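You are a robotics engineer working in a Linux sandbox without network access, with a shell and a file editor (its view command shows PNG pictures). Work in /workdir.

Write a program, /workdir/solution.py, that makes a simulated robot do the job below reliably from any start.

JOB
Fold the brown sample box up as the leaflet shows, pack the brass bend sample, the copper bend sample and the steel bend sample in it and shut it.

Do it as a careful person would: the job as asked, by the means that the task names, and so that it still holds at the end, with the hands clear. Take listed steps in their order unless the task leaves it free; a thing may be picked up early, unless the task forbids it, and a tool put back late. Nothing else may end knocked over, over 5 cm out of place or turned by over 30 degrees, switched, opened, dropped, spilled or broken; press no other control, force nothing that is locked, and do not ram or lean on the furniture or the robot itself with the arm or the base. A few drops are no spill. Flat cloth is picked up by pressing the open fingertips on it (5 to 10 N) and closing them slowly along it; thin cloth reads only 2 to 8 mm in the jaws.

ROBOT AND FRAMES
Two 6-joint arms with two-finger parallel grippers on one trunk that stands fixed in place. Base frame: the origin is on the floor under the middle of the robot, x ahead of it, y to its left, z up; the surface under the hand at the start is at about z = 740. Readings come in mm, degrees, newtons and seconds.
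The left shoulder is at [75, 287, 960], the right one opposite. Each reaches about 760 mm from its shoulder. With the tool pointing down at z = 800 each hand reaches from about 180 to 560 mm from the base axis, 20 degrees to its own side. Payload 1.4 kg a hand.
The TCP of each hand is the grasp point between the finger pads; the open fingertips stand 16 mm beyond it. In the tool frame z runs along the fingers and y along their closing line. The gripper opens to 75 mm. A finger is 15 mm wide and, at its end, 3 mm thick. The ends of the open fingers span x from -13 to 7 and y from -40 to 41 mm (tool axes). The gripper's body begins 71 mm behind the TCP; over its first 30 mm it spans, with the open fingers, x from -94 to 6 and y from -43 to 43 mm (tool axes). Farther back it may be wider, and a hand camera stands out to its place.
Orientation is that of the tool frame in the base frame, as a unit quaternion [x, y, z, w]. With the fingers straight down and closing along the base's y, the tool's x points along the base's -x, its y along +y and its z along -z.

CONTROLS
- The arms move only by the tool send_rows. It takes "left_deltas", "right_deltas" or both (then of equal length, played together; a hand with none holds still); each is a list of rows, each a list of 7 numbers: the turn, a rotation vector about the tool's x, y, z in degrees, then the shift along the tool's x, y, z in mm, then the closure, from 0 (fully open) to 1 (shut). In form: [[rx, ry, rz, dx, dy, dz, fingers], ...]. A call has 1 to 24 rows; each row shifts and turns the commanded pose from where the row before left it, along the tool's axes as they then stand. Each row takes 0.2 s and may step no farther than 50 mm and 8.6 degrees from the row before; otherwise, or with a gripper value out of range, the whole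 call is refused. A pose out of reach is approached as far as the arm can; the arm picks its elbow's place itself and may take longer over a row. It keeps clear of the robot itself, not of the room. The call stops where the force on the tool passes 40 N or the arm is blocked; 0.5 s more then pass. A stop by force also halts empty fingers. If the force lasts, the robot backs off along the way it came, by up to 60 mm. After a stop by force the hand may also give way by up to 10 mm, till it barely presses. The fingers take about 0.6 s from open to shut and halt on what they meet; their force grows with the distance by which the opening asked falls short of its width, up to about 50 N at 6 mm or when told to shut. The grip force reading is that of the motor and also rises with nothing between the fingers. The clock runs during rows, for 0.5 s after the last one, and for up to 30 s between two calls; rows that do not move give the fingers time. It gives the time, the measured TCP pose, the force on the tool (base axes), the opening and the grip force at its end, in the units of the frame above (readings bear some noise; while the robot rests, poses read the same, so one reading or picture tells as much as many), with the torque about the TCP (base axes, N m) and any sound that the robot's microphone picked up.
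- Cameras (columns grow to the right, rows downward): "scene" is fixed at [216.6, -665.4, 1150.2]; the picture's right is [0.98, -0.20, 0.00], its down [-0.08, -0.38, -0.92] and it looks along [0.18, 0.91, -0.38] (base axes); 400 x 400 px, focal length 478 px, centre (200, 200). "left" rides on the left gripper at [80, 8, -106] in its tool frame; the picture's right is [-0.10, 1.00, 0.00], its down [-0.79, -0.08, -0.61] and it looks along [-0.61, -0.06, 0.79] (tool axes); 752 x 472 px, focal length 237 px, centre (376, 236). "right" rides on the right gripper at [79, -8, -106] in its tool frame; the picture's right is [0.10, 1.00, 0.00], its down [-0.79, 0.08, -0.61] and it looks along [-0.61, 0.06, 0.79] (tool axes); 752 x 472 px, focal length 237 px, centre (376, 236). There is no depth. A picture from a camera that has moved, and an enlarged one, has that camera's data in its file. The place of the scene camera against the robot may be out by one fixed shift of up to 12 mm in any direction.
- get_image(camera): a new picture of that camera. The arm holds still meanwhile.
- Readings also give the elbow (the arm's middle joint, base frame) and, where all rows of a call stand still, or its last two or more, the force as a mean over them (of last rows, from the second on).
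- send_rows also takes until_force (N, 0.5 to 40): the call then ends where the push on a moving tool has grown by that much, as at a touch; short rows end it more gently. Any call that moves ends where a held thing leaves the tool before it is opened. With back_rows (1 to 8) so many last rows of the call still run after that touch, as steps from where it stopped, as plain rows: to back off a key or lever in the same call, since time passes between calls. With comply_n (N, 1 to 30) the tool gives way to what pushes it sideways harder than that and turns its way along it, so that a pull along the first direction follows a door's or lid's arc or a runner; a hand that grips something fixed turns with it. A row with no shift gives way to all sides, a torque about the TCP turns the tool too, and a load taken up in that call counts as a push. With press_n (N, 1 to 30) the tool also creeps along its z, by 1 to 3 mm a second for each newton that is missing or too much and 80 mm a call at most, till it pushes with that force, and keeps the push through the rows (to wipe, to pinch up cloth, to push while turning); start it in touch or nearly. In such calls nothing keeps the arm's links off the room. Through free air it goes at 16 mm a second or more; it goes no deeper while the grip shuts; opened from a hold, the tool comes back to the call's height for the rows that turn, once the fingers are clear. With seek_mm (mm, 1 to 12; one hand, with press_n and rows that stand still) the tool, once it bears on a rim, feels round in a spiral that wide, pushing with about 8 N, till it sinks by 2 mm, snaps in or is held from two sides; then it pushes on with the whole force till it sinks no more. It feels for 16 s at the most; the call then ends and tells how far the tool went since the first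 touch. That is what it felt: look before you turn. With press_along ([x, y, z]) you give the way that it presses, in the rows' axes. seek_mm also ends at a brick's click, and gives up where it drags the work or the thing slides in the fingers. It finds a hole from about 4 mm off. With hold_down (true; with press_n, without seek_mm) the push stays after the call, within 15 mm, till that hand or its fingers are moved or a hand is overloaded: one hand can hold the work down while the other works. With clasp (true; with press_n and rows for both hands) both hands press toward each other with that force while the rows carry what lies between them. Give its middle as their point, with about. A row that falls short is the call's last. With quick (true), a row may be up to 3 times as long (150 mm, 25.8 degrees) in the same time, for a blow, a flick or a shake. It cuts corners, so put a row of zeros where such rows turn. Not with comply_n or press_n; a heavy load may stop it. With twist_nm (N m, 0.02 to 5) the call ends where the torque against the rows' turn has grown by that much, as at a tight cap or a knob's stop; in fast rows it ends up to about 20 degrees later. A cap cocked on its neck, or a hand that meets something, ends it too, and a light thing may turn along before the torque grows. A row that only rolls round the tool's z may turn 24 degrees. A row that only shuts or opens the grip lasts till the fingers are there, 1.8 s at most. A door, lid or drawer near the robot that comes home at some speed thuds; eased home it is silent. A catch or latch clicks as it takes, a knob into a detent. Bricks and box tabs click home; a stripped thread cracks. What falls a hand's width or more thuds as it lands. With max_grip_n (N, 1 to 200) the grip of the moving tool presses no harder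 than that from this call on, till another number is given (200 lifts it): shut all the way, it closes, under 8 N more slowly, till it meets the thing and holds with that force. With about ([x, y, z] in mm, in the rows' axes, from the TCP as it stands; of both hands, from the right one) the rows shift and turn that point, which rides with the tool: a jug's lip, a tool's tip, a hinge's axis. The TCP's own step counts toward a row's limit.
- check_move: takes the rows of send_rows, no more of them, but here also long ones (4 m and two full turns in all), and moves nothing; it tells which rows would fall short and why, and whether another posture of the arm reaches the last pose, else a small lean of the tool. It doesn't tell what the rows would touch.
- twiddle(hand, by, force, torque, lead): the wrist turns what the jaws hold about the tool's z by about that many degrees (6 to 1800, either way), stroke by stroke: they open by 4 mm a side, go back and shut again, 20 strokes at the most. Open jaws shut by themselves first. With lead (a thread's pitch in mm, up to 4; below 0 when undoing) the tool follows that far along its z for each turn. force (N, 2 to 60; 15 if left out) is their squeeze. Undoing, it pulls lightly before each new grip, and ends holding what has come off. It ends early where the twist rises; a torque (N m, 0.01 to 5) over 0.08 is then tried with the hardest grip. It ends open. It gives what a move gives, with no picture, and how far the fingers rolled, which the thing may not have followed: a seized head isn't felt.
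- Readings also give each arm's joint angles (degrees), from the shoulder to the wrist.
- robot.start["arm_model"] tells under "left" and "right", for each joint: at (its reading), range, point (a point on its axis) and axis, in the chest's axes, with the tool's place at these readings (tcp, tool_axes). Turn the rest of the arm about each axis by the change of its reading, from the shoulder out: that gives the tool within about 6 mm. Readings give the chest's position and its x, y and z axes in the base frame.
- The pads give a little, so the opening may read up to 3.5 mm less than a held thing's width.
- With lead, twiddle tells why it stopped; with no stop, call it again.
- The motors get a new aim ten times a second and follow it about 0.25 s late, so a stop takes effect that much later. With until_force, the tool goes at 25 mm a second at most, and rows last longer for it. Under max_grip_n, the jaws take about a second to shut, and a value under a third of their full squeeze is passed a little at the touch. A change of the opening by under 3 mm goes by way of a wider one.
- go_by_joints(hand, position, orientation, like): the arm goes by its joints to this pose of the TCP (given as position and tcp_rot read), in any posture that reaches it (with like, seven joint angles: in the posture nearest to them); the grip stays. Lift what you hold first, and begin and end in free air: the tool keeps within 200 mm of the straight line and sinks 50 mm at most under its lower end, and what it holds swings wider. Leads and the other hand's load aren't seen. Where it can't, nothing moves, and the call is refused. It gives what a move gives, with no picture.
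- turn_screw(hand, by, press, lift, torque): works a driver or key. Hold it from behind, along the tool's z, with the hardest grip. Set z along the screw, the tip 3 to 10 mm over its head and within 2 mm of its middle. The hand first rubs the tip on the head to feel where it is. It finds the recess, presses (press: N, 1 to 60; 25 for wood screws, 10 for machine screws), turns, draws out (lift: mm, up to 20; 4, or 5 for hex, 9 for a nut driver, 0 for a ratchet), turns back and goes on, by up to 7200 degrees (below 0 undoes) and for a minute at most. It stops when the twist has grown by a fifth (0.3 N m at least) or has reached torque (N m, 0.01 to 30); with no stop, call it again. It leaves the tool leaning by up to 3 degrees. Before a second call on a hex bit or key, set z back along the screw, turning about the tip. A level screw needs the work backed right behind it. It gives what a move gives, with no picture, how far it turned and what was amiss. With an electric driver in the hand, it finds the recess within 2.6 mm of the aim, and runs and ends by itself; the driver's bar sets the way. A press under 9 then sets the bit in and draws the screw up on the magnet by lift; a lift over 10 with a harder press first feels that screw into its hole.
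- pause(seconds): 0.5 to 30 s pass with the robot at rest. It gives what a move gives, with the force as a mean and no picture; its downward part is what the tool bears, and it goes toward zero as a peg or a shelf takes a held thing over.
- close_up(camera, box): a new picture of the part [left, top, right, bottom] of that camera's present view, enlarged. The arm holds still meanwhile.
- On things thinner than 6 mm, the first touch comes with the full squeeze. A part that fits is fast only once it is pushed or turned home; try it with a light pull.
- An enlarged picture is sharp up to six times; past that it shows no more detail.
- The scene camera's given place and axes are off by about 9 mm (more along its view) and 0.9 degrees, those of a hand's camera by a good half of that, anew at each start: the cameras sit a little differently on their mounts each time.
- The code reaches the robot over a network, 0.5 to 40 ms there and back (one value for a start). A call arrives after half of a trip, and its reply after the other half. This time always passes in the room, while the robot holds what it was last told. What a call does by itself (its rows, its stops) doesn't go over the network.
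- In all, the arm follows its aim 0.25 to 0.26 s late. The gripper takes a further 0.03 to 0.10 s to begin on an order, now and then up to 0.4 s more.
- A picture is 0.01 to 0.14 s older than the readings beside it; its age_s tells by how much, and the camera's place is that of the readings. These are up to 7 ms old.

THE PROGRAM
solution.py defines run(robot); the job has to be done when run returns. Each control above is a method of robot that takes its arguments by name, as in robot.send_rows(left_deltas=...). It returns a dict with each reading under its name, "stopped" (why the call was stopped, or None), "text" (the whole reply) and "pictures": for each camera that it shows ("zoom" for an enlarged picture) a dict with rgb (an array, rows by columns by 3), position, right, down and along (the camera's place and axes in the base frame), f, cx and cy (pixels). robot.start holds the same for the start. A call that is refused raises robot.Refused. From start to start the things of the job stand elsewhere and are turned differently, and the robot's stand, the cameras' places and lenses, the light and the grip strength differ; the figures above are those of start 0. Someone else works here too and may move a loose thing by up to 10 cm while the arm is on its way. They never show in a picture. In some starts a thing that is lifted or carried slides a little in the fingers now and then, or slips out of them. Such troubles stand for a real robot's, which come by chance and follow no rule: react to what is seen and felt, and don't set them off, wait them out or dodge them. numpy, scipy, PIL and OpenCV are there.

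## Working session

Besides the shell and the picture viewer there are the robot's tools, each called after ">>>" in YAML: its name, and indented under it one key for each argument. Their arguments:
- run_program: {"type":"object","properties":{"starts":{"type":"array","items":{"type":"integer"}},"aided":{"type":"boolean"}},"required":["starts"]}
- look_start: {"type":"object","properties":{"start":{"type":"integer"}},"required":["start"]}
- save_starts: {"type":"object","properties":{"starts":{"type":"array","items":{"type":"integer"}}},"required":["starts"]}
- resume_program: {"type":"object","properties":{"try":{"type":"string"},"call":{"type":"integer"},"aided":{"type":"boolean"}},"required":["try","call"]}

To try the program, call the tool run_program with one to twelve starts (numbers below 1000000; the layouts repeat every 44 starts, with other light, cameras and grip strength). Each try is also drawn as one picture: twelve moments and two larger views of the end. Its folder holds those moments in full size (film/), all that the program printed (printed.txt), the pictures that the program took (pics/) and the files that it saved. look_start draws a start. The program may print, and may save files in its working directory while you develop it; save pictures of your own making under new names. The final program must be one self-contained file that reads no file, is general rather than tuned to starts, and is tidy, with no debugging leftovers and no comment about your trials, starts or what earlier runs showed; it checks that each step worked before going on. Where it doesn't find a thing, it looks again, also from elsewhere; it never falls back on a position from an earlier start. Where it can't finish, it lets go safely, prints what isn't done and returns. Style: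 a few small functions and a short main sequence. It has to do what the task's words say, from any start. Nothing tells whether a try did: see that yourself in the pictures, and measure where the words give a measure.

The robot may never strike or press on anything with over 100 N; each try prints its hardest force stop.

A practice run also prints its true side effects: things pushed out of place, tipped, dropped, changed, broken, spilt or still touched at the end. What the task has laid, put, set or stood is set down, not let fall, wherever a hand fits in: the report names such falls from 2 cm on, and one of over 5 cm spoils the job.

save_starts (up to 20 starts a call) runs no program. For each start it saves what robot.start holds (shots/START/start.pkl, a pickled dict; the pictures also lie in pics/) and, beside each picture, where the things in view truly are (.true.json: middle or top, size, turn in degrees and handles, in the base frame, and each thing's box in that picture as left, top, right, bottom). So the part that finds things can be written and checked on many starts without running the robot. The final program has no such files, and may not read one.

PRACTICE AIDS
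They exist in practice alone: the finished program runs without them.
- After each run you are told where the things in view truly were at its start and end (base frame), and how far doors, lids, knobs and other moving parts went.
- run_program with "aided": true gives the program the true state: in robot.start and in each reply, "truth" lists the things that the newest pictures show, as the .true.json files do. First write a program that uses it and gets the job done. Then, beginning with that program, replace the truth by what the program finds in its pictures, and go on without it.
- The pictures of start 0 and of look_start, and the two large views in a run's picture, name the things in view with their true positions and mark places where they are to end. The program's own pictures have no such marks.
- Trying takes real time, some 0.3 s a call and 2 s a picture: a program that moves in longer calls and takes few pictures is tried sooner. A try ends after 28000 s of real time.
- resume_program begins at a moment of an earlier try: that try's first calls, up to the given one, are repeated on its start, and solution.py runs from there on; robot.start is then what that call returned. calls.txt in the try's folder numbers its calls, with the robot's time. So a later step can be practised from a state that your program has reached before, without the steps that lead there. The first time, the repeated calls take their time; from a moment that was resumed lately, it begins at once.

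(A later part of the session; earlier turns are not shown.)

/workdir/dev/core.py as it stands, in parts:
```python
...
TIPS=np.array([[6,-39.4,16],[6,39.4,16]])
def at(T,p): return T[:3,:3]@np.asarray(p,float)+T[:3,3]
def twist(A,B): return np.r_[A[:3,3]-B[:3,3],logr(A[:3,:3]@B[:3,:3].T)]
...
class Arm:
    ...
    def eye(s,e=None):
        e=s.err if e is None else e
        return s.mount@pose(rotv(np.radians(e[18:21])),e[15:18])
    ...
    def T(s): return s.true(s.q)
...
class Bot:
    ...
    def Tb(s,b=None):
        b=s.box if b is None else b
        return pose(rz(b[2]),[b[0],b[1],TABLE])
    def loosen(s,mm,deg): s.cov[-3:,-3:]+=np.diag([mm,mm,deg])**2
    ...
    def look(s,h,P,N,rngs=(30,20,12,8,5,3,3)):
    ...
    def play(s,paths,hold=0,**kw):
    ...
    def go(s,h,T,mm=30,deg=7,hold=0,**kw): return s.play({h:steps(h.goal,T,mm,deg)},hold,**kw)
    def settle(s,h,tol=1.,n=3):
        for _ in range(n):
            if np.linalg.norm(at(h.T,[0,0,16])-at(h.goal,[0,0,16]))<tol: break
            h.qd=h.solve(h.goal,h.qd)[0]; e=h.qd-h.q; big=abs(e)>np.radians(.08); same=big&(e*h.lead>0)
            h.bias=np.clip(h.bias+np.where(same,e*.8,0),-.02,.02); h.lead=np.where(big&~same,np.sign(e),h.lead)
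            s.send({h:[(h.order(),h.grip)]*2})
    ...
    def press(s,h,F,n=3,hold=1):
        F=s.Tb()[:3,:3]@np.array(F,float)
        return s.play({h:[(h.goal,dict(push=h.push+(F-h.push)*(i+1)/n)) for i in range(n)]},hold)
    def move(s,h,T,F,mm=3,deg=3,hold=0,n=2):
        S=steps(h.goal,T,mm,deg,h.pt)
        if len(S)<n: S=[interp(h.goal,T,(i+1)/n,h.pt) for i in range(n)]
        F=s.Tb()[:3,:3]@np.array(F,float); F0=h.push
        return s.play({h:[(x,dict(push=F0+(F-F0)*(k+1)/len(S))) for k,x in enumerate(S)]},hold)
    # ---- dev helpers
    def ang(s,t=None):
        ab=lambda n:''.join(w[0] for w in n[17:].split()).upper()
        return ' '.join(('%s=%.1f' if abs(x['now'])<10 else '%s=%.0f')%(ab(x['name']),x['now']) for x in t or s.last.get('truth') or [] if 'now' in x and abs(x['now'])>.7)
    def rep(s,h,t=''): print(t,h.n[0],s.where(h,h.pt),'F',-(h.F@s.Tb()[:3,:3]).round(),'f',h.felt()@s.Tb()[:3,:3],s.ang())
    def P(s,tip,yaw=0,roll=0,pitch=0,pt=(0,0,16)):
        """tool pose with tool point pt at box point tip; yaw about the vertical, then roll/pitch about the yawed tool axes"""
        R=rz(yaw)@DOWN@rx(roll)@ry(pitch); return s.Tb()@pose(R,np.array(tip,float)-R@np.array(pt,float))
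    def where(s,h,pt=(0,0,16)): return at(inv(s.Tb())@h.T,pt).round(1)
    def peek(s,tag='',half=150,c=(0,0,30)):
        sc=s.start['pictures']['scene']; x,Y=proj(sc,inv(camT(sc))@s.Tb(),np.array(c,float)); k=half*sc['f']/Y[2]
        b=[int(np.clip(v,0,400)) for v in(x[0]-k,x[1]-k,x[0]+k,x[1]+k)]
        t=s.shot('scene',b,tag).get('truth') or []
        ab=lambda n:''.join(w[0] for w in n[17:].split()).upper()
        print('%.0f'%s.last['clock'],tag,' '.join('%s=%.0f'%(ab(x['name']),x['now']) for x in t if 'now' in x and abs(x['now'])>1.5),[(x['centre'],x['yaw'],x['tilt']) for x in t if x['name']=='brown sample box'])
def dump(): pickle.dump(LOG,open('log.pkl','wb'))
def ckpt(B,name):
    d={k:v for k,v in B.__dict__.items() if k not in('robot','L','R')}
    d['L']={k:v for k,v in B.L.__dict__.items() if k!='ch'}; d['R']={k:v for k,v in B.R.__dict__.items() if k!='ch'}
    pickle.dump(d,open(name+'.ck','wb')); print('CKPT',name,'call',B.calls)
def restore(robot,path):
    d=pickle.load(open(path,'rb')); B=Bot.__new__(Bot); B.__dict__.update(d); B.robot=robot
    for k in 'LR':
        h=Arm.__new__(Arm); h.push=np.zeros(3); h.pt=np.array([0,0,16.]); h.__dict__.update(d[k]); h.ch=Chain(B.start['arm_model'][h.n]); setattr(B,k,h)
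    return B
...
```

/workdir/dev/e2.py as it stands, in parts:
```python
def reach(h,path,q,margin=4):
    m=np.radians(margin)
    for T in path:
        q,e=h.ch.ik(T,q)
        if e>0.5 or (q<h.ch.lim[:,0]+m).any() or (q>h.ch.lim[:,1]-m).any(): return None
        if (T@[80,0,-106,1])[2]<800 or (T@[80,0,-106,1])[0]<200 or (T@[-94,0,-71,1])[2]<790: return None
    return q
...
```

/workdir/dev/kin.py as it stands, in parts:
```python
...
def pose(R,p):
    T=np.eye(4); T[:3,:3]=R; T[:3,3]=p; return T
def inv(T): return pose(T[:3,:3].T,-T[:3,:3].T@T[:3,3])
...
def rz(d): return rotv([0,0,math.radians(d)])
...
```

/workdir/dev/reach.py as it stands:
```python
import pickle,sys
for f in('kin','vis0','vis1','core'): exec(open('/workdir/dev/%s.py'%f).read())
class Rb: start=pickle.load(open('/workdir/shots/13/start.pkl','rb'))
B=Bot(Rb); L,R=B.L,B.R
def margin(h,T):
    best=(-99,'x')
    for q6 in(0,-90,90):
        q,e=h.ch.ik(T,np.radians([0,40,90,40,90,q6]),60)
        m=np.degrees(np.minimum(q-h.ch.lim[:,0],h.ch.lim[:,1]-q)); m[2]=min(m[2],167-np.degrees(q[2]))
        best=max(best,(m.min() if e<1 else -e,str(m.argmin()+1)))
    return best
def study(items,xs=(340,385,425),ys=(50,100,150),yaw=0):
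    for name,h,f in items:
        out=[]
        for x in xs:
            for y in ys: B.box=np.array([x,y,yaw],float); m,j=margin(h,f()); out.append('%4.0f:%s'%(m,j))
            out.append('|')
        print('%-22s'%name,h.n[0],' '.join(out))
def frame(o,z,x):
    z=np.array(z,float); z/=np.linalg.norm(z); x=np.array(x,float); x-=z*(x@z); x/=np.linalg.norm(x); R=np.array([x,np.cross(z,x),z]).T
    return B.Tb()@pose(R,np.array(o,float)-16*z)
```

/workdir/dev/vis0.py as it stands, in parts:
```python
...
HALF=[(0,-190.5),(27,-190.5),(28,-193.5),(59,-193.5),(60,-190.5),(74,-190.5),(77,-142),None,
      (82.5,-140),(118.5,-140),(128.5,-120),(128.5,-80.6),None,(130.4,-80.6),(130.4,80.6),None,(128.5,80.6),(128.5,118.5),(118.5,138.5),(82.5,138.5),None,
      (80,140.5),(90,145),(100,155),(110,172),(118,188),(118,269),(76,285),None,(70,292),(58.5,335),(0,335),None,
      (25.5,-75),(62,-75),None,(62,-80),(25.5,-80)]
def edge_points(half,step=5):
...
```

```bash
cd /workdir; cat > /tmp/s.py <<'EOF'
exec(open('/workdir/dev/reach.py').read())
c=lambda a:np.cos(np.radians(a)); s=lambda a:np.sin(np.radians(a)); U=np.array([1,0,0.])
def wing(sg,a,th,sk,ori,e0=170,w0=20):
    e=np.array([0,c(a),s(a)]); n=np.array([0,-s(a),c(a)]); w=sg*U*c(th)+n*s(th)
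    return frame(np.array([sg*74.6,84,1.5])+e*e0+w*w0,-e*c(sk)-w*s(sk),ori*(w*c(sk)-e*s(sk)))
for box in((340,100,0),(420,100,0)):
  B.box=np.array(box,float); print(box)
  for sg,ori,sks in((-1,1,(45,60,80)),(-1,-1,(20,45,70)),(1,-1,(0,15,30))):
    for sk in sks:
        for a in(20,45,70): print('wing',sg,'ori',ori,'skew',sk,'a',a,' '.join('%4.0f:%s'%margin(L,wing(sg,a,th,sk,ori)) for th in(0,30,60,90,110,125,140)))
EOF
python3 /tmp/s.py
```

```text
(340, 100, 0)
wing -1 ori 1 skew 45 a 20   21:5   19:3   22:3   36:3   28:4   17:4    7:4
wing -1 ori 1 skew 45 a 45    7:3    6:3   17:3   32:4   21:4   12:4    4:4
wing -1 ori 1 skew 45 a 70    5:3   15:3   22:6  -12:6  -56:6  -82:4  -99:x
wing -1 ori 1 skew 60 a 20   13:5    3:3   10:3   29:3   30:4   17:4    4:4
wing -1 ori 1 skew 60 a 45   -5:3   -4:3   12:3   24:6   12:6    5:6  -19:4
wing -1 ori 1 skew 60 a 70  -15:3   11:3    2:6  -61:6  -86:4  -99:x  -99:x
wing -1 ori 1 skew 80 a 20    2:5  -99:3   -3:3   24:3   30:4   15:4    0:4
wing -1 ori 1 skew 80 a 45  -87:3  -93:3   11:3    3:6  -12:6  -27:4  -87:4
wing -1 ori 1 skew 80 a 70  -99:x  -41:6  -99:x  -99:x  -99:x  -99:x  -99:x
wing -1 ori -1 skew 20 a 20   18:6  -82:6  -99:x  -71:6   -4:6   10:4    4:4
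wing -1 ori -1 skew 20 a 45  -19:6  -99:x  -43:6   20:6   23:4   19:4   15:4
wing -1 ori -1 skew 20 a 70  -99:x    3:6   30:3   25:4   20:4   17:4   14:4
wing -1 ori -1 skew 45 a 20   21:3  -99:x  -81:6    6:6   19:6   15:4    4:4
wing -1 ori -1 skew 45 a 45   -5:3  -66:3   11:3   32:4   21:4   13:4    5:4
wing -1 ori -1 skew 45 a 70  -52:3    9:3   30:4   16:4    7:4    1:4  -23:4
wing -1 ori -1 skew 70 a 20   12:3  -99:x   -6:3   23:3   30:4   17:4    3:4
wing -1 ori -1 skew 70 a 45  -29:3  -45:3   11:3   29:4   15:4    4:4  -36:4
wing -1 ori -1 skew 70 a 70  -75:3   11:3   21:4    3:4  -46:4  -99:4  -99:x
wing 1 ori -1 skew 0 a 20  -99:x  -99:x  -83:4  -79:4  -99:x  -99:x  -99:x
wing 1 ori -1 skew 0 a 45   12:4   13:4   15:4    9:6  -46:6  -99:x  -99:x
wing 1 ori -1 skew 0 a 70   19:4   19:4   22:4   24:4   17:6    2:6  -53:6
wing 1 ori -1 skew 15 a 20  -99:x  -99:x  -39:4  -37:6  -99:x  -99:x  -99:x
wing 1 ori -1 skew 15 a 45  -99:x  -27:4   10:4   20:6    2:6  -48:6  -99:x
wing 1 ori -1 skew 15 a 70  -38:4  -13:4    9:4   22:4   26:6   11:6  -18:6
wing 1 ori -1 skew 30 a 20  -99:x  -99:x  -20:4    4:6  -37:6  -81:6  -99:x
wing 1 ori -1 skew 30 a 45  -99:x  -99:x    4:4   28:4   13:6   -1:6  -55:6
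wing 1 ori -1 skew 30 a 70  -99:x  -99:x  -36:4   17:4   32:4   20:6    3:6
(420, 100, 0)
wing -1 ori 1 skew 45 a 20   12:5   25:3   34:3   38:4   21:4    8:4  -31:4
wing -1 ori 1 skew 45 a 45   11:3   15:3   29:3   33:4   17:4    6:4  -26:4
wing -1 ori 1 skew 45 a 70   12:3   23:3   33:6    4:6  -38:6  -75:4  -99:x
wing -1 ori 1 skew 60 a 20    7:3    7:3   22:3   43:4   22:4    6:4  -61:4
wing -1 ori 1 skew 60 a 45   -7:3    2:3   23:3   25:6   11:4  -12:4  -98:4
wing -1 ori 1 skew 60 a 70   -3:3   14:3   20:6  -29:6  -79:4  -99:x  -99:x
wing -1 ori 1 skew 80 a 20  -99:x  -38:3   10:3   38:6   22:4    3:4  -99:x
wing -1 ori 1 skew 80 a 45  -99:x  -34:3   20:3    9:6    0:6  -88:4  -99:x
wing -1 ori 1 skew 80 a 70  -99:x    5:3  -24:6  -84:4  -99:x  -99:x  -99:x
wing -1 ori -1 skew 20 a 20    4:6  -99:x  -99:x  -39:6    6:6    2:4  -38:4
wing -1 ori -1 skew 20 a 45  -99:x  -99:x  -23:6   22:6   21:4   14:4    8:4
wing -1 ori -1 skew 20 a 70  -99:x  -32:6   25:6   25:4   17:4   11:4    7:4
wing -1 ori -1 skew 45 a 20  -89:6  -99:x  -30:6   12:6   20:4    5:4  -65:4
wing -1 ori -1 skew 45 a 45  -99:x  -51:3   17:6   33:4   16:4    4:4  -48:4
wing -1 ori -1 skew 45 a 70  -99:x    8:6   39:4   15:4    0:4  -57:4  -99:x
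wing -1 ori -1 skew 70 a 20  -67:2  -62:3    7:3   29:6   23:4    5:4  -99:x
wing -1 ori -1 skew 70 a 45  -87:3  -56:3   20:3   28:4    8:4  -45:4  -99:x
wing -1 ori -1 skew 70 a 70  -99:x    6:3   32:4   -2:4  -99:x  -99:x  -99:x
wing 1 ori -1 skew 0 a 20  -99:x  -99:x  -99:x  -99:x  -99:x  -99:x  -99:x
wing 1 ori -1 skew 0 a 45  -38:4  -60:4    2:4    9:4  -33:6  -91:6  -99:x
wing 1 ori -1 skew 0 a 70  -24:4   -1:4    7:4   14:4   16:6    0:6  -59:6
wing 1 ori -1 skew 15 a 20  -99:x  -99:x  -99:x  -16:4  -78:6  -99:x  -99:x
wing 1 ori -1 skew 15 a 45  -99:x  -48:4  -98:4   16:4    4:6  -39:6  -94:6
wing 1 ori -1 skew 15 a 70  -96:4  -90:3  -49:4   11:4   23:6    8:6  -29:6
wing 1 ori -1 skew 30 a 20  -99:x  -99:x  -99:x    8:6  -17:6  -54:6  -95:6
wing 1 ori -1 skew 30 a 45  -99:x  -99:x  -51:4   19:4   13:6    0:6  -48:6
wing 1 ori -1 skew 30 a 70  -99:x  -99:x  -99:x    5:4   27:4   15:6   -6:6
```

```bash
cd /workdir
cat > dev/e13.py <<'EOF'
def flat_points(skip=()):
    P,N,_=edge_points(HALF); u,v=P[:,0],P[:,1]; ok=np.ones(len(P),bool)
    parts=dict(near=(u<-80)&(abs(v)<140.2),far=(u>80)&(abs(v)<140.2),front=v<-141,nwing=(u<-75)&(v>140.2),fwing=(u>75)&(v>140.2),tuck=v>290)
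    for k in skip: ok&=~parts[k]
    return P[ok],N[ok]
FLAPS=dict(near=((-79,10),-90,1,51.4,'left side'),far=((79,10),-90,-1,51.4,'right side'),nwing=((-74.6,228),-90,1,43.4,'left lid wing'),fwing=((74.6,228),-90,-1,43.4,'right lid wing'),tuck=((0,293),0,-1,42,'tuck'))
def up(T,z): return pose(np.eye(3),[0,0,z])@T
def pinch(B,h,flap,a,rolls,press=24,final=None):
    o,yaw,si,L,_=FLAPS[flap]; inw=rz(yaw)@[0,si,0]
    def sp(z,roll,g): pt=np.array([0,si*g/2,16.]); return B.P(np.r_[o,z]+inw*a,yaw,si*roll,0,pt),dict(pt=pt)
    def rep(t): z=(inv(B.Tb())@h.T)[:3,2]; h.pt=np.array([0,si*h.gap/2,16.]); print(t,'roll %.0f gap %.1f grip %.0f a %.0f'%(np.degrees(np.arctan2(-z@inw,-z[2])),h.gap,B.last['left_gripper_force'],(B.where(h,h.pt)-np.r_[o,0])@inw),B.ang())
    h.grip=0; T,k=sp(3,-2.3,75); h.pt=k['pt']; B.go(h,up(T,10),hold=1); B.go(h,T,mm=4); B.press(h,(0,0,-press),5)
    r0=-2.3; h.grip=1; B.play({h:[h.goal]*5},max_grip_n=rolls[0][1]); rep(' shut')
    for r,f in rolls:
        B.play({h:[sp(3,x,h.gap) for x in np.linspace(r0,r,1+max(3,int((r-r0)/1.7)))[1:]]},max_grip_n=f); r0=r; rep(' r%d f%d'%(r,f))
    h.grip=0; B.play({h:[sp(3,r0,g) for g in np.linspace(h.gap,75,3)]}); B.press(h,(0,0,0),4); B.go(h,up(h.goal,45)); rep('released')
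def run(robot):
    np.set_printoptions(precision=1,suppress=True,linewidth=200)
    B=restore(robot,'/workdir/runs/030_start13/up.ck'); L,R=B.L,B.R
    try:
        B.go(L,up(L.goal,60)); B.loosen(4,1); skip=['near']
        for flap in('tuck','fwing'):
            o,yaw,si,Lw,_=FLAPS[flap]; skip.append(flap); st=0
            for rolls,st2 in((((12,12),),4),(((12,10),(22,7),(30,4)),22),(((12,8),(22,6),(30,4)),35),(((12,8),(22,6),(30,4),(30.1,8),(30.2,14)),50)):
                B.go(L,B.P((o[0]*.6,o[1]-20,70),yaw,0,0),hold=2); B.loosen(3,1); B.look(L,*flat_points(skip),rngs=(12,8,5,3,3))
                pinch(B,L,flap,70-Lw*np.cos(np.radians(st)),rolls); st=st2
            B.peek(flap,120,(0,250,0)); ckpt(B,flap)
    except RuntimeError as e: print(e)
    finally: dump()
EOF
sh dev/mk e13
```

```text
(no output)
```

>>> resume_program:
  try: "030_start13"
  call: 121
  aided: true

```text
start 13: the program ran to its end; ended at 273 s after 131 calls; force stops 0; side effects: sample box lid is still touched; picture: runs/035_start13/film.png
truly, at the start (base frame, mm): brown sample box middle [410.0, 108.0, 742.0], turned -9.0 degrees; brass bend sample middle [328.0, -221.0, 749.0], turned 119.0 degrees; brown sample box inside top [411.0, 110.0, 743.0], turned -9.0 degrees; copper bend sample middle [410.0, -242.0, 749.0], turned 131.0 degrees; steel bend sample middle [470.0, -155.0, 749.0], turned -16.0 degrees; brown sample box left front ear middle [289.0, 16.0, 742.0], turned to 0.0 degrees (shut 90.0, open 0.0); brown sample box left side middle [307.0, 125.0, 742.0], turned to -0.0 degrees (shut 90.0, open 0.0); brown sample box front wall middle [393.0, 0.0, 742.0], turned to 0.0 degrees (shut 90.0, open 0.0); brown sample box wall top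 middle [388.0, -29.0, 742.0], turned to 0.0 degrees (shut 90.0, open 0.0); brown sample box inner wall middle [383.0, -57.0, 742.0], turned to 0.0 degrees (shut 90.0, open 0.0); brown sample box left back ear middle [325.0, 233.0, 742.0], turned to -0.0 degrees (shut 90.0, open 0.0); brown sample box back wall middle [428.0, 216.0, 742.0], turned to -0.1 degrees (shut 90.0, open 0.0); brown sample box right front ear middle [496.0, -17.0, 742.0], turned to 0.0 degrees (shut 90.0, open 0.0); brown sample box right side middle [514.0, 91.0, 742.0], turned to -0.0 degrees (shut 90.0, open 0.0); brown sample box left lid wing middle [353.0, 338.0, 741.0], turned to 0.0 degrees (shut 90.0, open 0.0); brown sample box right back ear middle [531.0, 199.0, 742.0], turned to -0.0 degrees (shut 90.0, open 0.0)
truly, at the end (base frame, mm): brown sample box middle [407.0, 55.0, 742.0], turned -9.0 degrees; brass bend sample middle [328.0, -221.0, 749.0], turned 119.0 degrees; brown sample box inside top [408.0, 57.0, 743.0], turned -9.0 degrees; copper bend sample middle [410.0, -242.0, 749.0], turned 131.0 degrees; steel bend sample middle [472.0, -156.0, 749.0], turned -15.0 degrees; brown sample box lid middle [442.0, 267.0, 741.0], turned to 0.1 degrees (shut 90.0, open 0.0); brown sample box right lid wing middle [535.0, 255.0, 743.0], turned to 5.5 degrees (shut 90.0, open 0.0); brown sample box lid flap middle [458.0, 365.0, 744.0], turned to 6.5 degrees (shut 90.0, open 0.0); brown sample box back wall middle [425.0, 164.0, 742.0], turned to -0.1 degrees (shut 90.0, open 0.0); brown sample box right back ear middle [528.0, 146.0, 742.0], turned to 0.4 degrees (shut 90.0, open 0.0); brown sample box left lid wing middle [349.0, 285.0, 742.0], turned to 0.6 degrees (shut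 90.0, open 0.0); brown sample box left back ear middle [322.0, 180.0, 747.0], turned to -0.1 degrees (shut 90.0, open 0.0); brown sample box inner wall middle [380.0, -110.0, 742.0], turned to -0.0 degrees (shut 90.0, open 0.0); leaflet middle [670.0, 133.0, 873.0], turned -94.0 degrees; brown sample box right side middle [511.0, 38.0, 742.0], turned to 0.1 degrees (shut 90.0, open 0.0); brown sample box wall top middle [385.0, -82.0, 742.0], turned to -0.0 degrees (shut 90.0, open 0.0)
truly, parts that move: brown sample box left front ear turns from 90 (shut) to 0 (open) degrees: 0 at the start, 0 to 0.2 on the way, 0.1 at the end; brown sample box left side turns from 90 (shut) to 0 (open) degrees: -0 at the start, -0 to 11.7 on the way, 11.7 at the end; brown sample box front wall turns from 90 (shut) to 0 (open) degrees: 0 at the start, 0 to 0.2 on the way, 0.1 at the end; brown sample box wall top turns from 90 (shut) to 0 (open) degrees: 0 at the start, 0 to 0 on the way, -0 at the end; brown sample box inner wall turns from 90 (shut) to 0 (open) degrees: 0 at the start, 0 to 0 on the way, -0 at the end; brown sample box left back ear turns from 90 (shut) to 0 (open) degrees: -0 at the start, -0.1 to -0 on the way, -0.1 at the end; brown sample box back wall turns from 90 (shut) to 0 (open) degrees: -0.1 at the start, -0.7 to 0.1 on the way, -0.1 at the end; brown sample box right front ear turns from 90 (shut) to 0 (open) degrees: 0 at the start, 0 to 0.4 on the way, 0.4 at the end
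look left 101 101 tcp innov [-2.8 -0.3  0.6] z 2.3 box [394.2  52.5  -9.3]
 shut roll -1 gap 69.2 grip 8 a 22 
 r12 f12 roll 11 gap 67.5 grip 8 a 27 LF=21
released roll 12 gap 74.5 grip 0 a 24 LF=3.7
look left 97 97 tcp innov [ 2.4 -2.3 -0.9] z 2.3 box [393.   55.4  -9.2]
 shut roll -1 gap 67.5 grip 11 a 21 LF=4.1
 r12 f10 roll 12 gap 53.8 grip 0 a 22 LF=4.8
 r22 f7 roll 20 gap 22.5 grip 0 a 21 LF=4.8
 r30 f4 roll 28 gap 0.0 grip 12 a 22 LF=4.8
released roll 31 gap 75.0 grip 0 a 22 LF=4.8
look left 97 97 tcp innov [ 2.8 -4.7  1. ] z 2.3 box [394.   60.2  -8.9]
 shut roll -1 gap 71.5 grip 11 a 26 LF=4.7
 r12 f8 roll 12 gap 63.8 grip 7 a 25 LF=23
 r22 f6 roll 21 gap 43.5 grip 0 a 22 LF=9.8
 r30 f4 roll 29 gap 16.2 grip 0 a 22 LF=9.8
released roll 31 gap 75.0 grip 0 a 25 LF=9.8
look left 103 103 tcp innov [ 0.1 -0.2  0.7] z 1.2 box [395.1  60.6  -8.8]
 shut roll 1 gap 57.8 grip 6 a 20 
 r12 f8 roll 11 gap 30.2 grip 0 a 24 LF=5.9
 r22 f6 roll 21 gap 0.0 grip 0 a 24 LF=5.9
 r30 f4 roll 30 gap 0.0 grip 0 a 26 LF=6.0
 r30 f8 roll 31 gap 0.0 grip 0 a 26 LF=6.0
 r30 f14 roll 31 gap 0.0 grip 0 a 26 LF=6.0
released roll 31 gap 75.0 grip 0 a 30 LF=6.0
231 tuck LF=6 [([404.0, 56.0, 742.0], -9.0, 0)]
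CKPT tuck call 216
look left 33 33 tcp innov [ 4.6  1.3 -0.4] z 1.7 box [395.2  58.8  -8.5]
 shut roll -2 gap 69.8 grip 12 a 24 LF=6.0
 r12 f12 roll 8 gap 17.5 grip 0 a 22 RLW=1.9 LF=6.0
released roll 13 gap 74.5 grip 0 a 20 RLW=1.9 LF=6.0
look left 32 32 tcp innov [-0.3 -1.2 -0.2] z 1.9 box [398.1  59.8  -8.8]
 shut roll -2 gap 69.2 grip 11 a 24 RLW=1.9 LF=6.1
 r12 f10 roll 11 gap 49.0 grip 0 a 24 RLW=5.5 LF=6.5
 r22 f7 roll 19 gap 19.5 grip 0 a 27 RLW=5.5 LF=6.5
!! 272.6 [('stopped', 'stopped in row 4 (left hand): the arm was blocked (hand on something outside); the commanded pose is now the measured one'), ('stopped in row 4 (left hand)', 'the arm was blocked (hand on something outside); the commanded pose is now the measured one')]
stopped
```

```bash
cd /workdir; cat > dev/lg.py <<'EOF'
import pickle,sys,glob,numpy as np
exec(open('/workdir/dev/kin.py').read())
np.set_printoptions(precision=1,suppress=True,linewidth=200)
d=sorted(glob.glob('/workdir/runs/'+sys.argv[1]+'*'))[-1]; n=sys.argv[2]; k=n[0].upper(); t0,t1=map(float,sys.argv[3:5])
for e in pickle.load(open(d+'/log.pkl','rb')):
    r=e['r']
    if e['kind']=='move' and t0<=r['clock']<=t1:
        b=e['box']; T=inv(pose(rz(b[2]),[b[0],b[1],740]))@e['T'+k]; g=r[n+'_finger_gap']; o=e['cmd'+k][:3,3]-r[n+'_position']
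        a=np.degrees(np.linalg.norm((Rot.from_matrix(e['cmd'+k][:3,:3])*Rot.from_quat(r[n+'_tcp_rot']).inv()).as_rotvec()))
        print(r['clock'],'+y',(T@[0,g/2,16,1])[:3],'-y',(T@[0,-g/2,16,1])[:3],'z',T[:3,2].round(2)*10,'off',o.round(),round(a),'F',np.round(r[n+'_ft_force']),'g',r[n+'_gripper_force'])
EOF
python3 dev/lg.py 035 left 143 175;  python3 dev/lg.py 035 left 260 275
```

```text
145.1 +y [ -0.6 310.8  70.8] -y [ -0.3 235.8  71.5] z [ -0.   -0.1 -10. ] off [ 4.  2. -4.] 1 F [-4.  0.  0.] g 0.0
146.6 +y [ -2.9 338.9   8.7] -y [ -2.2 264.   12.3] z [ -0.1  -0.5 -10. ] off [ 6.  1. -2.] 1 F [-3. -1.  1.] g 0.0
147.8 +y [  2.6 340.4   3. ] -y [  2.8 265.4   6.2] z [  0.1  -0.4 -10. ] off [ -6.  -0. -10.] 2 F [-0. -0.  2.] g 0.1
149.5 +y [  1.  342.6  -3.1] -y [  0.7 268.1  -1.5] z [ -0.   -0.2 -10. ] off [-25.   8. -54.] 5 F [ 1. -3. 23.] g 0.1
155.9 +y [  0.9 339.9  -3.1] -y [  0.7 270.7  -1.7] z [ -0.   -0.2 -10. ] off [-25.   8. -54.] 5 F [ 2. -1. 24.] g 7.6
158.1 +y [  1.7 332.6  12.9] -y [  1.4 266.3   0.1] z [ 0.1  1.9 -9.8] off [-25.  -5. -40.] 4 F [ 3.  1. 20.] g 7.8
159.3 +y [  1.  340.4  15.9] -y [  1.1 267.9   0.1] z [ 0.1  2.1 -9.8] off [-22.  -3. -39.] 4 F [ 0.  0. 19.] g 0.0
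160.9 +y [  1.  341.1  20.6] -y [  1.1 268.3   4.7] z [ 0.1  2.1 -9.8] off [3. 1. 8.] 1 F [-1. -0.  0.] g 0.2
161.8 +y [  4.5 341.9  65.9] -y [  4.9 269.2  49.9] z [ 0.2  2.2 -9.8] off [-1.  1. 11.] 0 F [-1. -0. -1.] g 0.1
163.2 +y [ -3.5 311.1  69.8] -y [ -3.  236.6  70.1] z [ -0.1  -0.  -10. ] off [ 7. -1. 13.] 2 F [-1. -1. -1.] g 0.1
164.7 +y [ -0.7 340.6  10.9] -y [ -0.4 266.2  14. ] z [ -0.   -0.4 -10. ] off [-4. -1. -8.] 1 F [-1. -0.  2.] g 0.1
165.8 +y [  0.4 341.    2.1] -y [  0.4 266.5   5.1] z [  0.   -0.4 -10. ] off [-6. -2. -9.] 2 F [ 0. -0.  1.] g 0.0
167.6 +y [  0.  343.4  -3.5] -y [ -0.3 269.2  -2. ] z [ -0.   -0.2 -10. ] off [-25.   7. -54.] 5 F [ 1. -2. 24.] g 0.1
174.0 +y [  0.1 339.8  -3.5] -y [ -0.3 272.3  -2.2] z [ -0.   -0.2 -10. ] off [-25.   7. -54.] 5 F [ 1. -1. 24.] g 11.4
266.3 +y [119.5 227.2  -6. ] -y [ 50.4 227.1  -3.1] z [ -0.4  -0.1 -10. ] off [-37. -10. -71.] 8 F [ 2. -0. 24.] g 11.2
269.1 +y [ 98.5 226.8   7.3] -y [ 50.3 226.6  -1.7] z [ 1.8 -0.1 -9.8] off [-66.  -4. -54.] 14 F [ 2.  0. 20.] g 0.1
270.7 +y [ 66.4 225.7   2.8] -y [ 47.9 225.7  -3.5] z [ 3.2 -0.2 -9.5] off [-95.   3. -57.] 20 F [ 4. -0. 17.] g 0.2
272.6 +y [ 53.2 226.4   1.8] -y [ 53.2 226.4   1.8] z [ 4.8 -0.1 -8.8] off [-133.    9.  -72.] 28 F [-0. -0.  4.] g 2.4
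```

```bash
cd /workdir
python3 - <<'EOF'
s=open('/workdir/dev/e13.py').read()
head=s[:s.index('def pinch')]
open('/workdir/dev/e14.py','w').write(head+'''
def pinch(B,h,flap,st,rho,F,press,rate=2.,r0=-5):
    o,yaw,si,L,_=FLAPS[flap]; inw=rz(yaw)@[0,si,0]; a=70-L*np.cos(np.radians(st)); pv=lambda g:np.array([0,si*g/2,16.])
    def sp(roll,g): return B.P(np.r_[o,3]+inw*a,yaw,si*roll,0,pv(g))
    def rep(t): z=(inv(B.Tb())@h.T)[:3,2]; return '%s r%.0f g%.1f f%.0f %s |'%(t,np.degrees(np.arctan2(-z@inw,-z[2])),h.gap,B.last['left_gripper_force'],B.ang([x for x in B.last['truth'] if x['name'].endswith(FLAPS[flap][4])]))
    h.grip=0; T=sp(r0,75); h.pt=pv(20); B.go(h,up(T,13),hold=1); B.go(h,up(T,3),mm=4); B.move(h,T,(0,0,-press),n=5,hold=1)
    h.grip=1-62/75; B.play({h:[h.goal]*2},max_grip_n=F); out=[flap,rep('shut')]; g0=h.gap; h0=L*np.sin(np.radians(st)); a1=g0-L*np.cos(np.radians(st)); path=[]
    for k,r in enumerate(np.r_[r0,-2.3,np.linspace(-2.3,rho,1+int(rho/rate+1))[1:]]):
        th=np.radians(st+(r+2.3)*(1+a1/L)); g=min(g0,np.sqrt((a1+L*np.cos(th))**2+(L*np.sin(th))**2-h0**2))
        path.append((sp(r,g),dict(pt=pv(g*min(1,.6+.4*k)),grip=1-(g-6)/75)))
    B.play({h:path}); out.append(rep('top'))
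    h.grip=0; B.play({h:[sp(rho,g) for g in np.linspace(g,75,3)]}); B.press(h,(0,0,0),4); B.go(h,up(h.goal,45)); out.append(rep('rel')); print(*out)
    return [x['now'] for x in B.last['truth'] if x['name'].endswith(FLAPS[flap][4])][0]
FLAPS['tuck']=((0,293),0,-1,42,'lid flap'); FLAPS['front']=((0,-142),0,1,48.5,'inner wall')
def run(robot):
    np.set_printoptions(precision=1,suppress=True,linewidth=200)
    B=restore(robot,'/workdir/runs/030_start13/up.ck'); L,R=B.L,B.R
    try:
        B.go(L,up(L.goal,60)); B.loosen(4,1); skip=['near']
        for flap in('tuck','nwing','fwing'):
            o,yaw,si,Lw,_=FLAPS[flap]; skip.append(flap); st=0
            for rho in(14,16):
                B.go(L,B.P((o[0]*.3,o[1]-(20 if yaw==0 else 110),80),yaw,0,0),hold=2); B.loosen(3,1); B.look(L,*flat_points(skip),rngs=(12,8,5,3,3))
                st=pinch(B,L,flap,st,rho,16,26 if flap!='fwing' else 22)
            ckpt(B,flap)
    except RuntimeError as e: print(e)
    finally: dump()
''')
EOF
sh dev/mk e14
```

```text
(no output)
```

>>> resume_program:
  try: "030_start13"
  call: 121
  aided: true

```text
start 13: the program ran to its end; ended at 238 s after 116 calls; force stops 0; side effects: none; picture: runs/036_start13/film.png
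truly, at the start (base frame, mm): brown sample box middle [410.0, 108.0, 742.0], turned -9.0 degrees; brass bend sample middle [328.0, -221.0, 749.0], turned 119.0 degrees; brown sample box inside top [411.0, 110.0, 743.0], turned -9.0 degrees; copper bend sample middle [410.0, -242.0, 749.0], turned 131.0 degrees; steel bend sample middle [470.0, -155.0, 749.0], turned -16.0 degrees; brown sample box left front ear middle [289.0, 16.0, 742.0], turned to 0.0 degrees (shut 90.0, open 0.0); brown sample box left side middle [307.0, 125.0, 742.0], turned to -0.0 degrees (shut 90.0, open 0.0); brown sample box front wall middle [393.0, 0.0, 742.0], turned to 0.0 degrees (shut 90.0, open 0.0); brown sample box wall top middle [388.0, -29.0, 742.0], turned to 0.0 degrees (shut 90.0, open 0.0); brown sample box inner wall middle [383.0, -57.0, 742.0], turned to 0.0 degrees (shut 90.0, open 0.0); brown sample box left back ear middle [325.0, 233.0, 742.0], turned to -0.0 degrees (shut 90.0, open 0.0); brown sample box back wall middle [428.0, 216.0, 742.0], turned to -0.1 degrees (shut 90.0, open 0.0); brown sample box right front ear middle [496.0, -17.0, 742.0], turned to 0.0 degrees (shut 90.0, open 0.0); brown sample box right side middle [514.0, 91.0, 742.0], turned to -0.0 degrees (shut 90.0, open 0.0); brown sample box left lid wing middle [353.0, 338.0, 741.0], turned to 0.0 degrees (shut 90.0, open 0.0); brown sample box right back ear middle [531.0, 199.0, 742.0], turned to -0.0 degrees (shut 90.0, open 0.0)
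truly, at the end (base frame, mm): brown sample box middle [393.0, 54.0, 742.0], turned -8.0 degrees; brass bend sample middle [328.0, -221.0, 749.0], turned 119.0 degrees; brown sample box inside top [393.0, 55.0, 743.0], turned -8.0 degrees; copper bend sample middle [410.0, -242.0, 749.0], turned 131.0 degrees; steel bend sample middle [472.0, -156.0, 749.0], turned -15.0 degrees; brown sample box right lid wing middle [517.0, 256.0, 742.0], turned to 0.4 degrees (shut 90.0, open 0.0); brown sample box lid middle [423.0, 266.0, 741.0], turned to 0.0 degrees (shut 90.0, open 0.0); brown sample box right back ear middle [512.0, 147.0, 742.0], turned to 0.3 degrees (shut 90.0, open 0.0); brown sample box lid flap middle [436.0, 364.0, 745.0], turned to 10.5 degrees (shut 90.0, open 0.0); brown sample box back wall middle [408.0, 162.0, 742.0], turned to -0.0 degrees (shut 90.0, open 0.0); leaflet middle [670.0, 133.0, 873.0], turned -94.0 degrees; brown sample box left lid wing middle [330.0, 282.0, 742.0], turned to 1.3 degrees (shut 90.0, open 0.0); brown sample box inner wall middle [370.0, -112.0, 742.0], turned to -0.0 degrees (shut 90.0, open 0.0); brown sample box wall top middle [374.0, -84.0, 742.0], turned to -0.0 degrees (shut 90.0, open 0.0); brown sample box left back ear middle [305.0, 176.0, 747.0], turned to 0.0 degrees (shut 90.0, open 0.0); brown sample box right side middle [497.0, 39.0, 742.0], turned to 0.2 degrees (shut 90.0, open 0.0)
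truly, parts that move: brown sample box left front ear turns from 90 (shut) to 0 (open) degrees: 0 at the start, 0 to 0.2 on the way, 0.1 at the end; brown sample box left side turns from 90 (shut) to 0 (open) degrees: -0 at the start, -0 to 11.7 on the way, 11.7 at the end; brown sample box front wall turns from 90 (shut) to 0 (open) degrees: 0 at the start, 0 to 0.2 on the way, 0 at the end; brown sample box wall top turns from 90 (shut) to 0 (open) degrees: 0 at the start, 0 to 0 on the way, -0 at the end; brown sample box inner wall turns from 90 (shut) to 0 (open) degrees: 0 at the start, 0 to 0 on the way, -0 at the end; brown sample box left back ear turns from 90 (shut) to 0 (open) degrees: -0 at the start, -0 to -0 on the way, 0 at the end; brown sample box back wall turns from 90 (shut) to 0 (open) degrees: -0.1 at the start, -0.2 to 0.1 on the way, -0 at the end; brown sample box right front ear turns from 90 (shut) to 0 (open) degrees: 0 at the start, 0 to 0.4 on the way, 0.4 at the end
look left 109 109 tcp innov [-3.4 -0.6  0.5] z 2.4 box [394.3  52.6  -9.2]
tuck shut r-2 g65.0 f0  | top r14 g59.8 f7 LF=24 | rel r15 g74.8 f0 LF=5.5 |
look left 106 106 tcp innov [ 1.5 -0.5 -1. ] z 1.9 box [392.9  53.7  -9.1]
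tuck shut r-2 g62.5 f2 LF=5.5 | top r17 g56.5 f8 LF=33 | rel r17 g75.0 f0 LF=10 |
CKPT tuck call 161
look left 61 62 tcp innov [ 1.7  1.3 -4.9] z 1.4 box [393.1  53.8  -9.1]
nwing shut r-2 g63.0 f1  | top r17 g55.5 f0  | rel r13 g75.0 f0  |
look left 62 62 tcp innov [ 3.9  0.4 -4.4] z 1.9 box [392.5  54.7  -8.7]
nwing shut r-2 g62.5 f0  | top r19 g55.0 f0 LLW=1.7 | rel r15 g75.0 f0 LLW=1.4 |
CKPT nwing call 199
look left 54 54 tcp innov [ 1.7 -1.3  7.1] z 2.9 box [390.4  55.   -8.6]
fwing shut r-4 g62.0 f0  | top r15 g55.0 f0  | rel r15 g75.0 f0  |
look left 53 53 tcp innov [ 1.9 -1.8  6.5] z 1.7 box [388.   55.8  -8.1]
fwing shut r-4 g63.0 f0  | top r17 g54.5 f0  | rel r17 g74.5 f0  |
CKPT fwing call 237
```

```bash
cd /workdir; python3 - <<'EOF'
s=open('/workdir/dev/e14.py').read()
s=s.replace("h.pt=pv(20)","h.pt=pv(75)").replace("dict(pt=pv(g*min(1,.6+.4*k))","dict(pt=pv(g)").replace("h.grip=1-62/75; B.play({h:[h.goal]*2},max_grip_n=F)","h.grip=1-60/75; B.play({h:[h.goal]*3},max_grip_n=F)")
s=s.replace("restore(robot,'/workdir/runs/030_start13/up.ck')","restore(robot,'/workdir/runs/036_start13/tuck.ck')").replace("skip=['near']","skip=['near','tuck']").replace("for flap in('tuck','nwing','fwing')","for flap in('nwing','fwing','far')").replace("26 if flap!='fwing' else 22","26 if flap=='nwing' else 22")
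s=s.replace("o[1]-(20 if yaw==0 else 110),80)","o[1]-(20 if flap=='far' else 110),80)")
open('/workdir/dev/e14.py','w').write(s)
EOF
sh dev/mk e14
```

```text
(no output)
```

>>> resume_program:
  try: "036_start13"
  call: 161
  aided: true

```text
start 13: the program ran to its end; ended at 185 s after 13 calls; force stops 1, the hardest at 40 N; side effects: sample box lid is still touched; picture: runs/037_start13/film.png
truly, at the start (base frame, mm): brown sample box middle [410.0, 108.0, 742.0], turned -9.0 degrees; brass bend sample middle [328.0, -221.0, 749.0], turned 119.0 degrees; brown sample box inside top [411.0, 110.0, 743.0], turned -9.0 degrees; copper bend sample middle [410.0, -242.0, 749.0], turned 131.0 degrees; steel bend sample middle [470.0, -155.0, 749.0], turned -16.0 degrees; brown sample box left front ear middle [289.0, 16.0, 742.0], turned to 0.0 degrees (shut 90.0, open 0.0); brown sample box left side middle [307.0, 125.0, 742.0], turned to -0.0 degrees (shut 90.0, open 0.0); brown sample box front wall middle [393.0, 0.0, 742.0], turned to 0.0 degrees (shut 90.0, open 0.0); brown sample box wall top middle [388.0, -29.0, 742.0], turned to 0.0 degrees (shut 90.0, open 0.0); brown sample box inner wall middle [383.0, -57.0, 742.0], turned to 0.0 degrees (shut 90.0, open 0.0); brown sample box left back ear middle [325.0, 233.0, 742.0], turned to -0.0 degrees (shut 90.0, open 0.0); brown sample box back wall middle [428.0, 216.0, 742.0], turned to -0.1 degrees (shut 90.0, open 0.0); brown sample box right front ear middle [496.0, -17.0, 742.0], turned to 0.0 degrees (shut 90.0, open 0.0); brown sample box right side middle [514.0, 91.0, 742.0], turned to -0.0 degrees (shut 90.0, open 0.0); brown sample box left lid wing middle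 [353.0, 338.0, 741.0], turned to 0.0 degrees (shut 90.0, open 0.0); brown sample box right back ear middle [531.0, 199.0, 742.0], turned to -0.0 degrees (shut 90.0, open 0.0)
truly, at the end (base frame, mm): brown sample box middle [399.0, 53.0, 742.0], turned -9.0 degrees; brass bend sample middle [328.0, -221.0, 749.0], turned 119.0 degrees; brown sample box inside top [399.0, 55.0, 743.0], turned -9.0 degrees; copper bend sample middle [410.0, -242.0, 749.0], turned 131.0 degrees; steel bend sample middle [472.0, -156.0, 749.0], turned -15.0 degrees; brown sample box left lid wing middle [338.0, 282.0, 742.0], turned to 0.4 degrees (shut 90.0, open 0.0); brown sample box lid middle [431.0, 265.0, 741.0], turned to 0.1 degrees (shut 90.0, open 0.0); brown sample box left back ear middle [312.0, 177.0, 747.0], turned to 0.0 degrees (shut 90.0, open 0.0); brown sample box lid flap middle [446.0, 363.0, 745.0], turned to 10.5 degrees (shut 90.0, open 0.0); brown sample box back wall middle [415.0, 162.0, 742.0], turned to -0.1 degrees (shut 90.0, open 0.0); brown sample box right lid wing middle [525.0, 254.0, 742.0], turned to 0.4 degrees (shut 90.0, open 0.0); brown sample box inner wall middle [374.0, -112.0, 742.0], turned to -0.0 degrees (shut 90.0, open 0.0); brown sample box left side middle [296.0, 69.0, 747.0], turned to 11.7 degrees (shut 90.0, open 0.0); brown sample box right back ear middle [519.0, 145.0, 742.0], turned to 0.3 degrees (shut 90.0, open 0.0); brown sample box wall top middle [378.0, -84.0, 742.0], turned to -0.0 degrees (shut 90.0, open 0.0); brown sample box front wall middle [382.0, -55.0, 742.0], turned to 0.0 degrees (shut 90.0, open 0.0)
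truly, parts that move: brown sample box left front ear turns from 90 (shut) to 0 (open) degrees: 0 at the start, 0 to 0.2 on the way, 0.1 at the end; brown sample box left side turns from 90 (shut) to 0 (open) degrees: -0 at the start, -0 to 11.7 on the way, 11.7 at the end; brown sample box front wall turns from 90 (shut) to 0 (open) degrees: 0 at the start, 0 to 0.2 on the way, 0 at the end; brown sample box wall top turns from 90 (shut) to 0 (open) degrees: 0 at the start, 0 to 0 on the way, -0 at the end; brown sample box inner wall turns from 90 (shut) to 0 (open) degrees: 0 at the start, 0 to 0 on the way, -0 at the end; brown sample box left back ear turns from 90 (shut) to 0 (open) degrees: -0 at the start, -0 to -0 on the way, 0 at the end; brown sample box back wall turns from 90 (shut) to 0 (open) degrees: -0.1 at the start, -0.2 to 0.1 on the way, -0.1 at the end; brown sample box right front ear turns from 90 (shut) to 0 (open) degrees: 0 at the start, 0 to 0.4 on the way, 0.4 at the end
look left 62 62 tcp innov [ 1.7  1.4 -4.2] z 1.4 box [393.1  53.5  -9. ]
!! 185.1 [('stopped', 'stopped in row 3 (left hand): the force on the tool passed its limit at 40 N (the readings are from after the stop); the commanded pose is now the measured one'), ('stopped in row 3 (left hand)', 'the force on the tool passed its limit at 40 N (the readings are from after the stop); the commanded pose is now the measured one')]
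stopped
```

```bash
cd /workdir; python3 dev/lg.py 037 left 170 190; python3 dev/lg.py 036 left 175 195;  python3 - <<'EOF'
import pickle
for e in pickle.load(open('/workdir/runs/037_start13/log.pkl','rb'))[-3:]: print(e['r']['left_joint angles'],e['r']['left_wrist_torque'])
EOF
```

```text
174.2 +y [  5.  342.5 133.9] -y [  5.4 270.8 112.1] z [ 0.3  2.9 -9.6] off [-4. -2.  9.] 1 F [1. 0. 0.] g 0.1
178.0 +y [ 15.2 117.8  82.8] -y [-59.8 117.5  82.6] z [  0.   -0.1 -10. ] off [-5. -1. -6.] 2 F [1. 0. 1.] g 0.0
179.9 +y [-50.6 227.2  16.8] -y [-125.4  226.5   11.6] z [  0.7  -0.  -10. ] off [5. 2. 3.] 2 F [ 2. -1. -1.] g 0.0
181.1 +y [-47.6 227.3   7.5] -y [-122.4  227.5    1.6] z [  0.8  -0.  -10. ] off [-4.  3. -6.] 0 F [-1. -0.  2.] g 0.1
182.8 +y [-60.1 225.9  -3.5] -y [-134.3  226.4   -6. ] z [  0.3  -0.1 -10. ] off [-90.   2. -28.] 18 F [ 6. -2. 24.] g 0.1
185.1 +y [-62.3 226.2   2.2] -y [-122.3  226.9   -0.8] z [  0.5  -0.1 -10. ] off [-95.   2. -33.] 19 F [-2. -2.  8.] g 0.0
177.0 +y [ 12.5 118.6  79.1] -y [-62.5 118.   80.1] z [ -0.1   0.  -10. ] off [ 4. -5. 11.] 2 F [ 1. -0. -1.] g 0.1
178.9 +y [-49.  228.7  15.4] -y [-123.8  228.1   10.1] z [  0.7  -0.  -10. ] off [3. 0. 4.] 2 F [ 3. -1. -1.] g 0.1
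180.1 +y [-46.5 228.3   6.5] -y [-121.2  228.     0.4] z [  0.8  -0.  -10. ] off [-5.  2. -4.] 1 F [0. 0. 1.] g 0.0
181.8 +y [-56.  227.3  -1.9] -y [-130.4  227.2   -5.5] z [  0.5  -0.1 -10. ] off [-72.  -3. -30.] 14 F [ 4. -4. 27.] g 0.0
183.8 +y [-66.5 227.3  -3.5] -y [-129.5  227.4   -5.3] z [  0.3  -0.1 -10. ] off [-67.  -4. -29.] 13 F [ 2. -2. 27.] g 1.0
186.9 +y [-61.3 227.   -0. ] -y [-114.5  227.1   16.1] z [-2.9 -0.  -9.6] off [-21. -12. -37.] 7 F [-0. -0. 23.] g 0.1
188.2 +y [-61.3 227.    0.5] -y [-132.5  227.1   22.1] z [-2.9 -0.  -9.6] off [-14. -14. -32.] 6 F [ 1. -1. 21.] g 0.0
189.8 +y [-60.7 227.8   4.4] -y [-132.4  227.6   25.8] z [-2.9 -0.  -9.6] off [14. -3.  2.] 4 F [-0. -1.  2.] g 0.1
190.8 +y [-40.5 226.7  48.9] -y [-113.7  226.8   65.2] z [-2.2 -0.1 -9.8] off [-3.  1.  8.] 1 F [-1. -1. -0.] g 0.1
192.8 +y [ 15.2 116.7  81.2] -y [-59.8 116.6  81.7] z [ -0.1  -0.1 -10. ] off [ 4. -1. -3.] 1 F [-4.  2.  1.] g 0.1
194.6 +y [-49.2 225.5  14.8] -y [-124.   225.1    9.3] z [  0.7  -0.  -10. ] off [4. 3. 5.] 2 F [ 2. -2. -2.] g 0.2
[10.3, 21.0, 0.0, 137.1, 15.6, 88.3, -90.1] [-0.04, 0.0, 0.05]
[10.3, 22.6, 0.0, 137.7, 16.0, 87.8, -90.4] [0.3, 0.76, 0.12]
[10.4, 21.6, 0.0, 137.3, 16.4, 88.1, -90.5] [-0.08, -0.21, -0.04]
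```

```bash
cd /workdir
python3 - <<'EOF'
s=open('/workdir/dev/core.py').read()
s=s.replace("    # ---- dev helpers",'''    def land(s,h,T,F):
        """set the tool down at T by position, then build up the force F"""
        s.go(h,up(T,9),hold=1); s.settle(h,1.5,1); s.go(h,up(T,-5),mm=3.5,hold=1); s.touch=s.where(h,h.pt); s.move(h,T,F,n=5,hold=1)
    # ---- dev helpers''').replace("def at(T,p)","def up(T,z): return pose(np.eye(3),[0,0,z])@T\ndef at(T,p)")
open('/workdir/dev/core.py','w').write(s)
s=open('/workdir/dev/e14.py').read()
s=s.replace("B.go(h,up(T,13),hold=1); B.go(h,up(T,3),mm=4); B.move(h,T,(0,0,-press),n=5,hold=1)","B.land(h,T,(0,0,-press))").replace("a=70-L","a=68-L").replace("1-60/75","1-54/75").replace("out=[flap,rep('shut')]","out=[flap,B.touch-np.r_[o,3]-inw*a,rep('shut')]").replace("26 if flap=='nwing' else 22","22")
open('/workdir/dev/e14.py','w').write(s)
EOF
sh dev/mk e14
```

```text
(no output)
```

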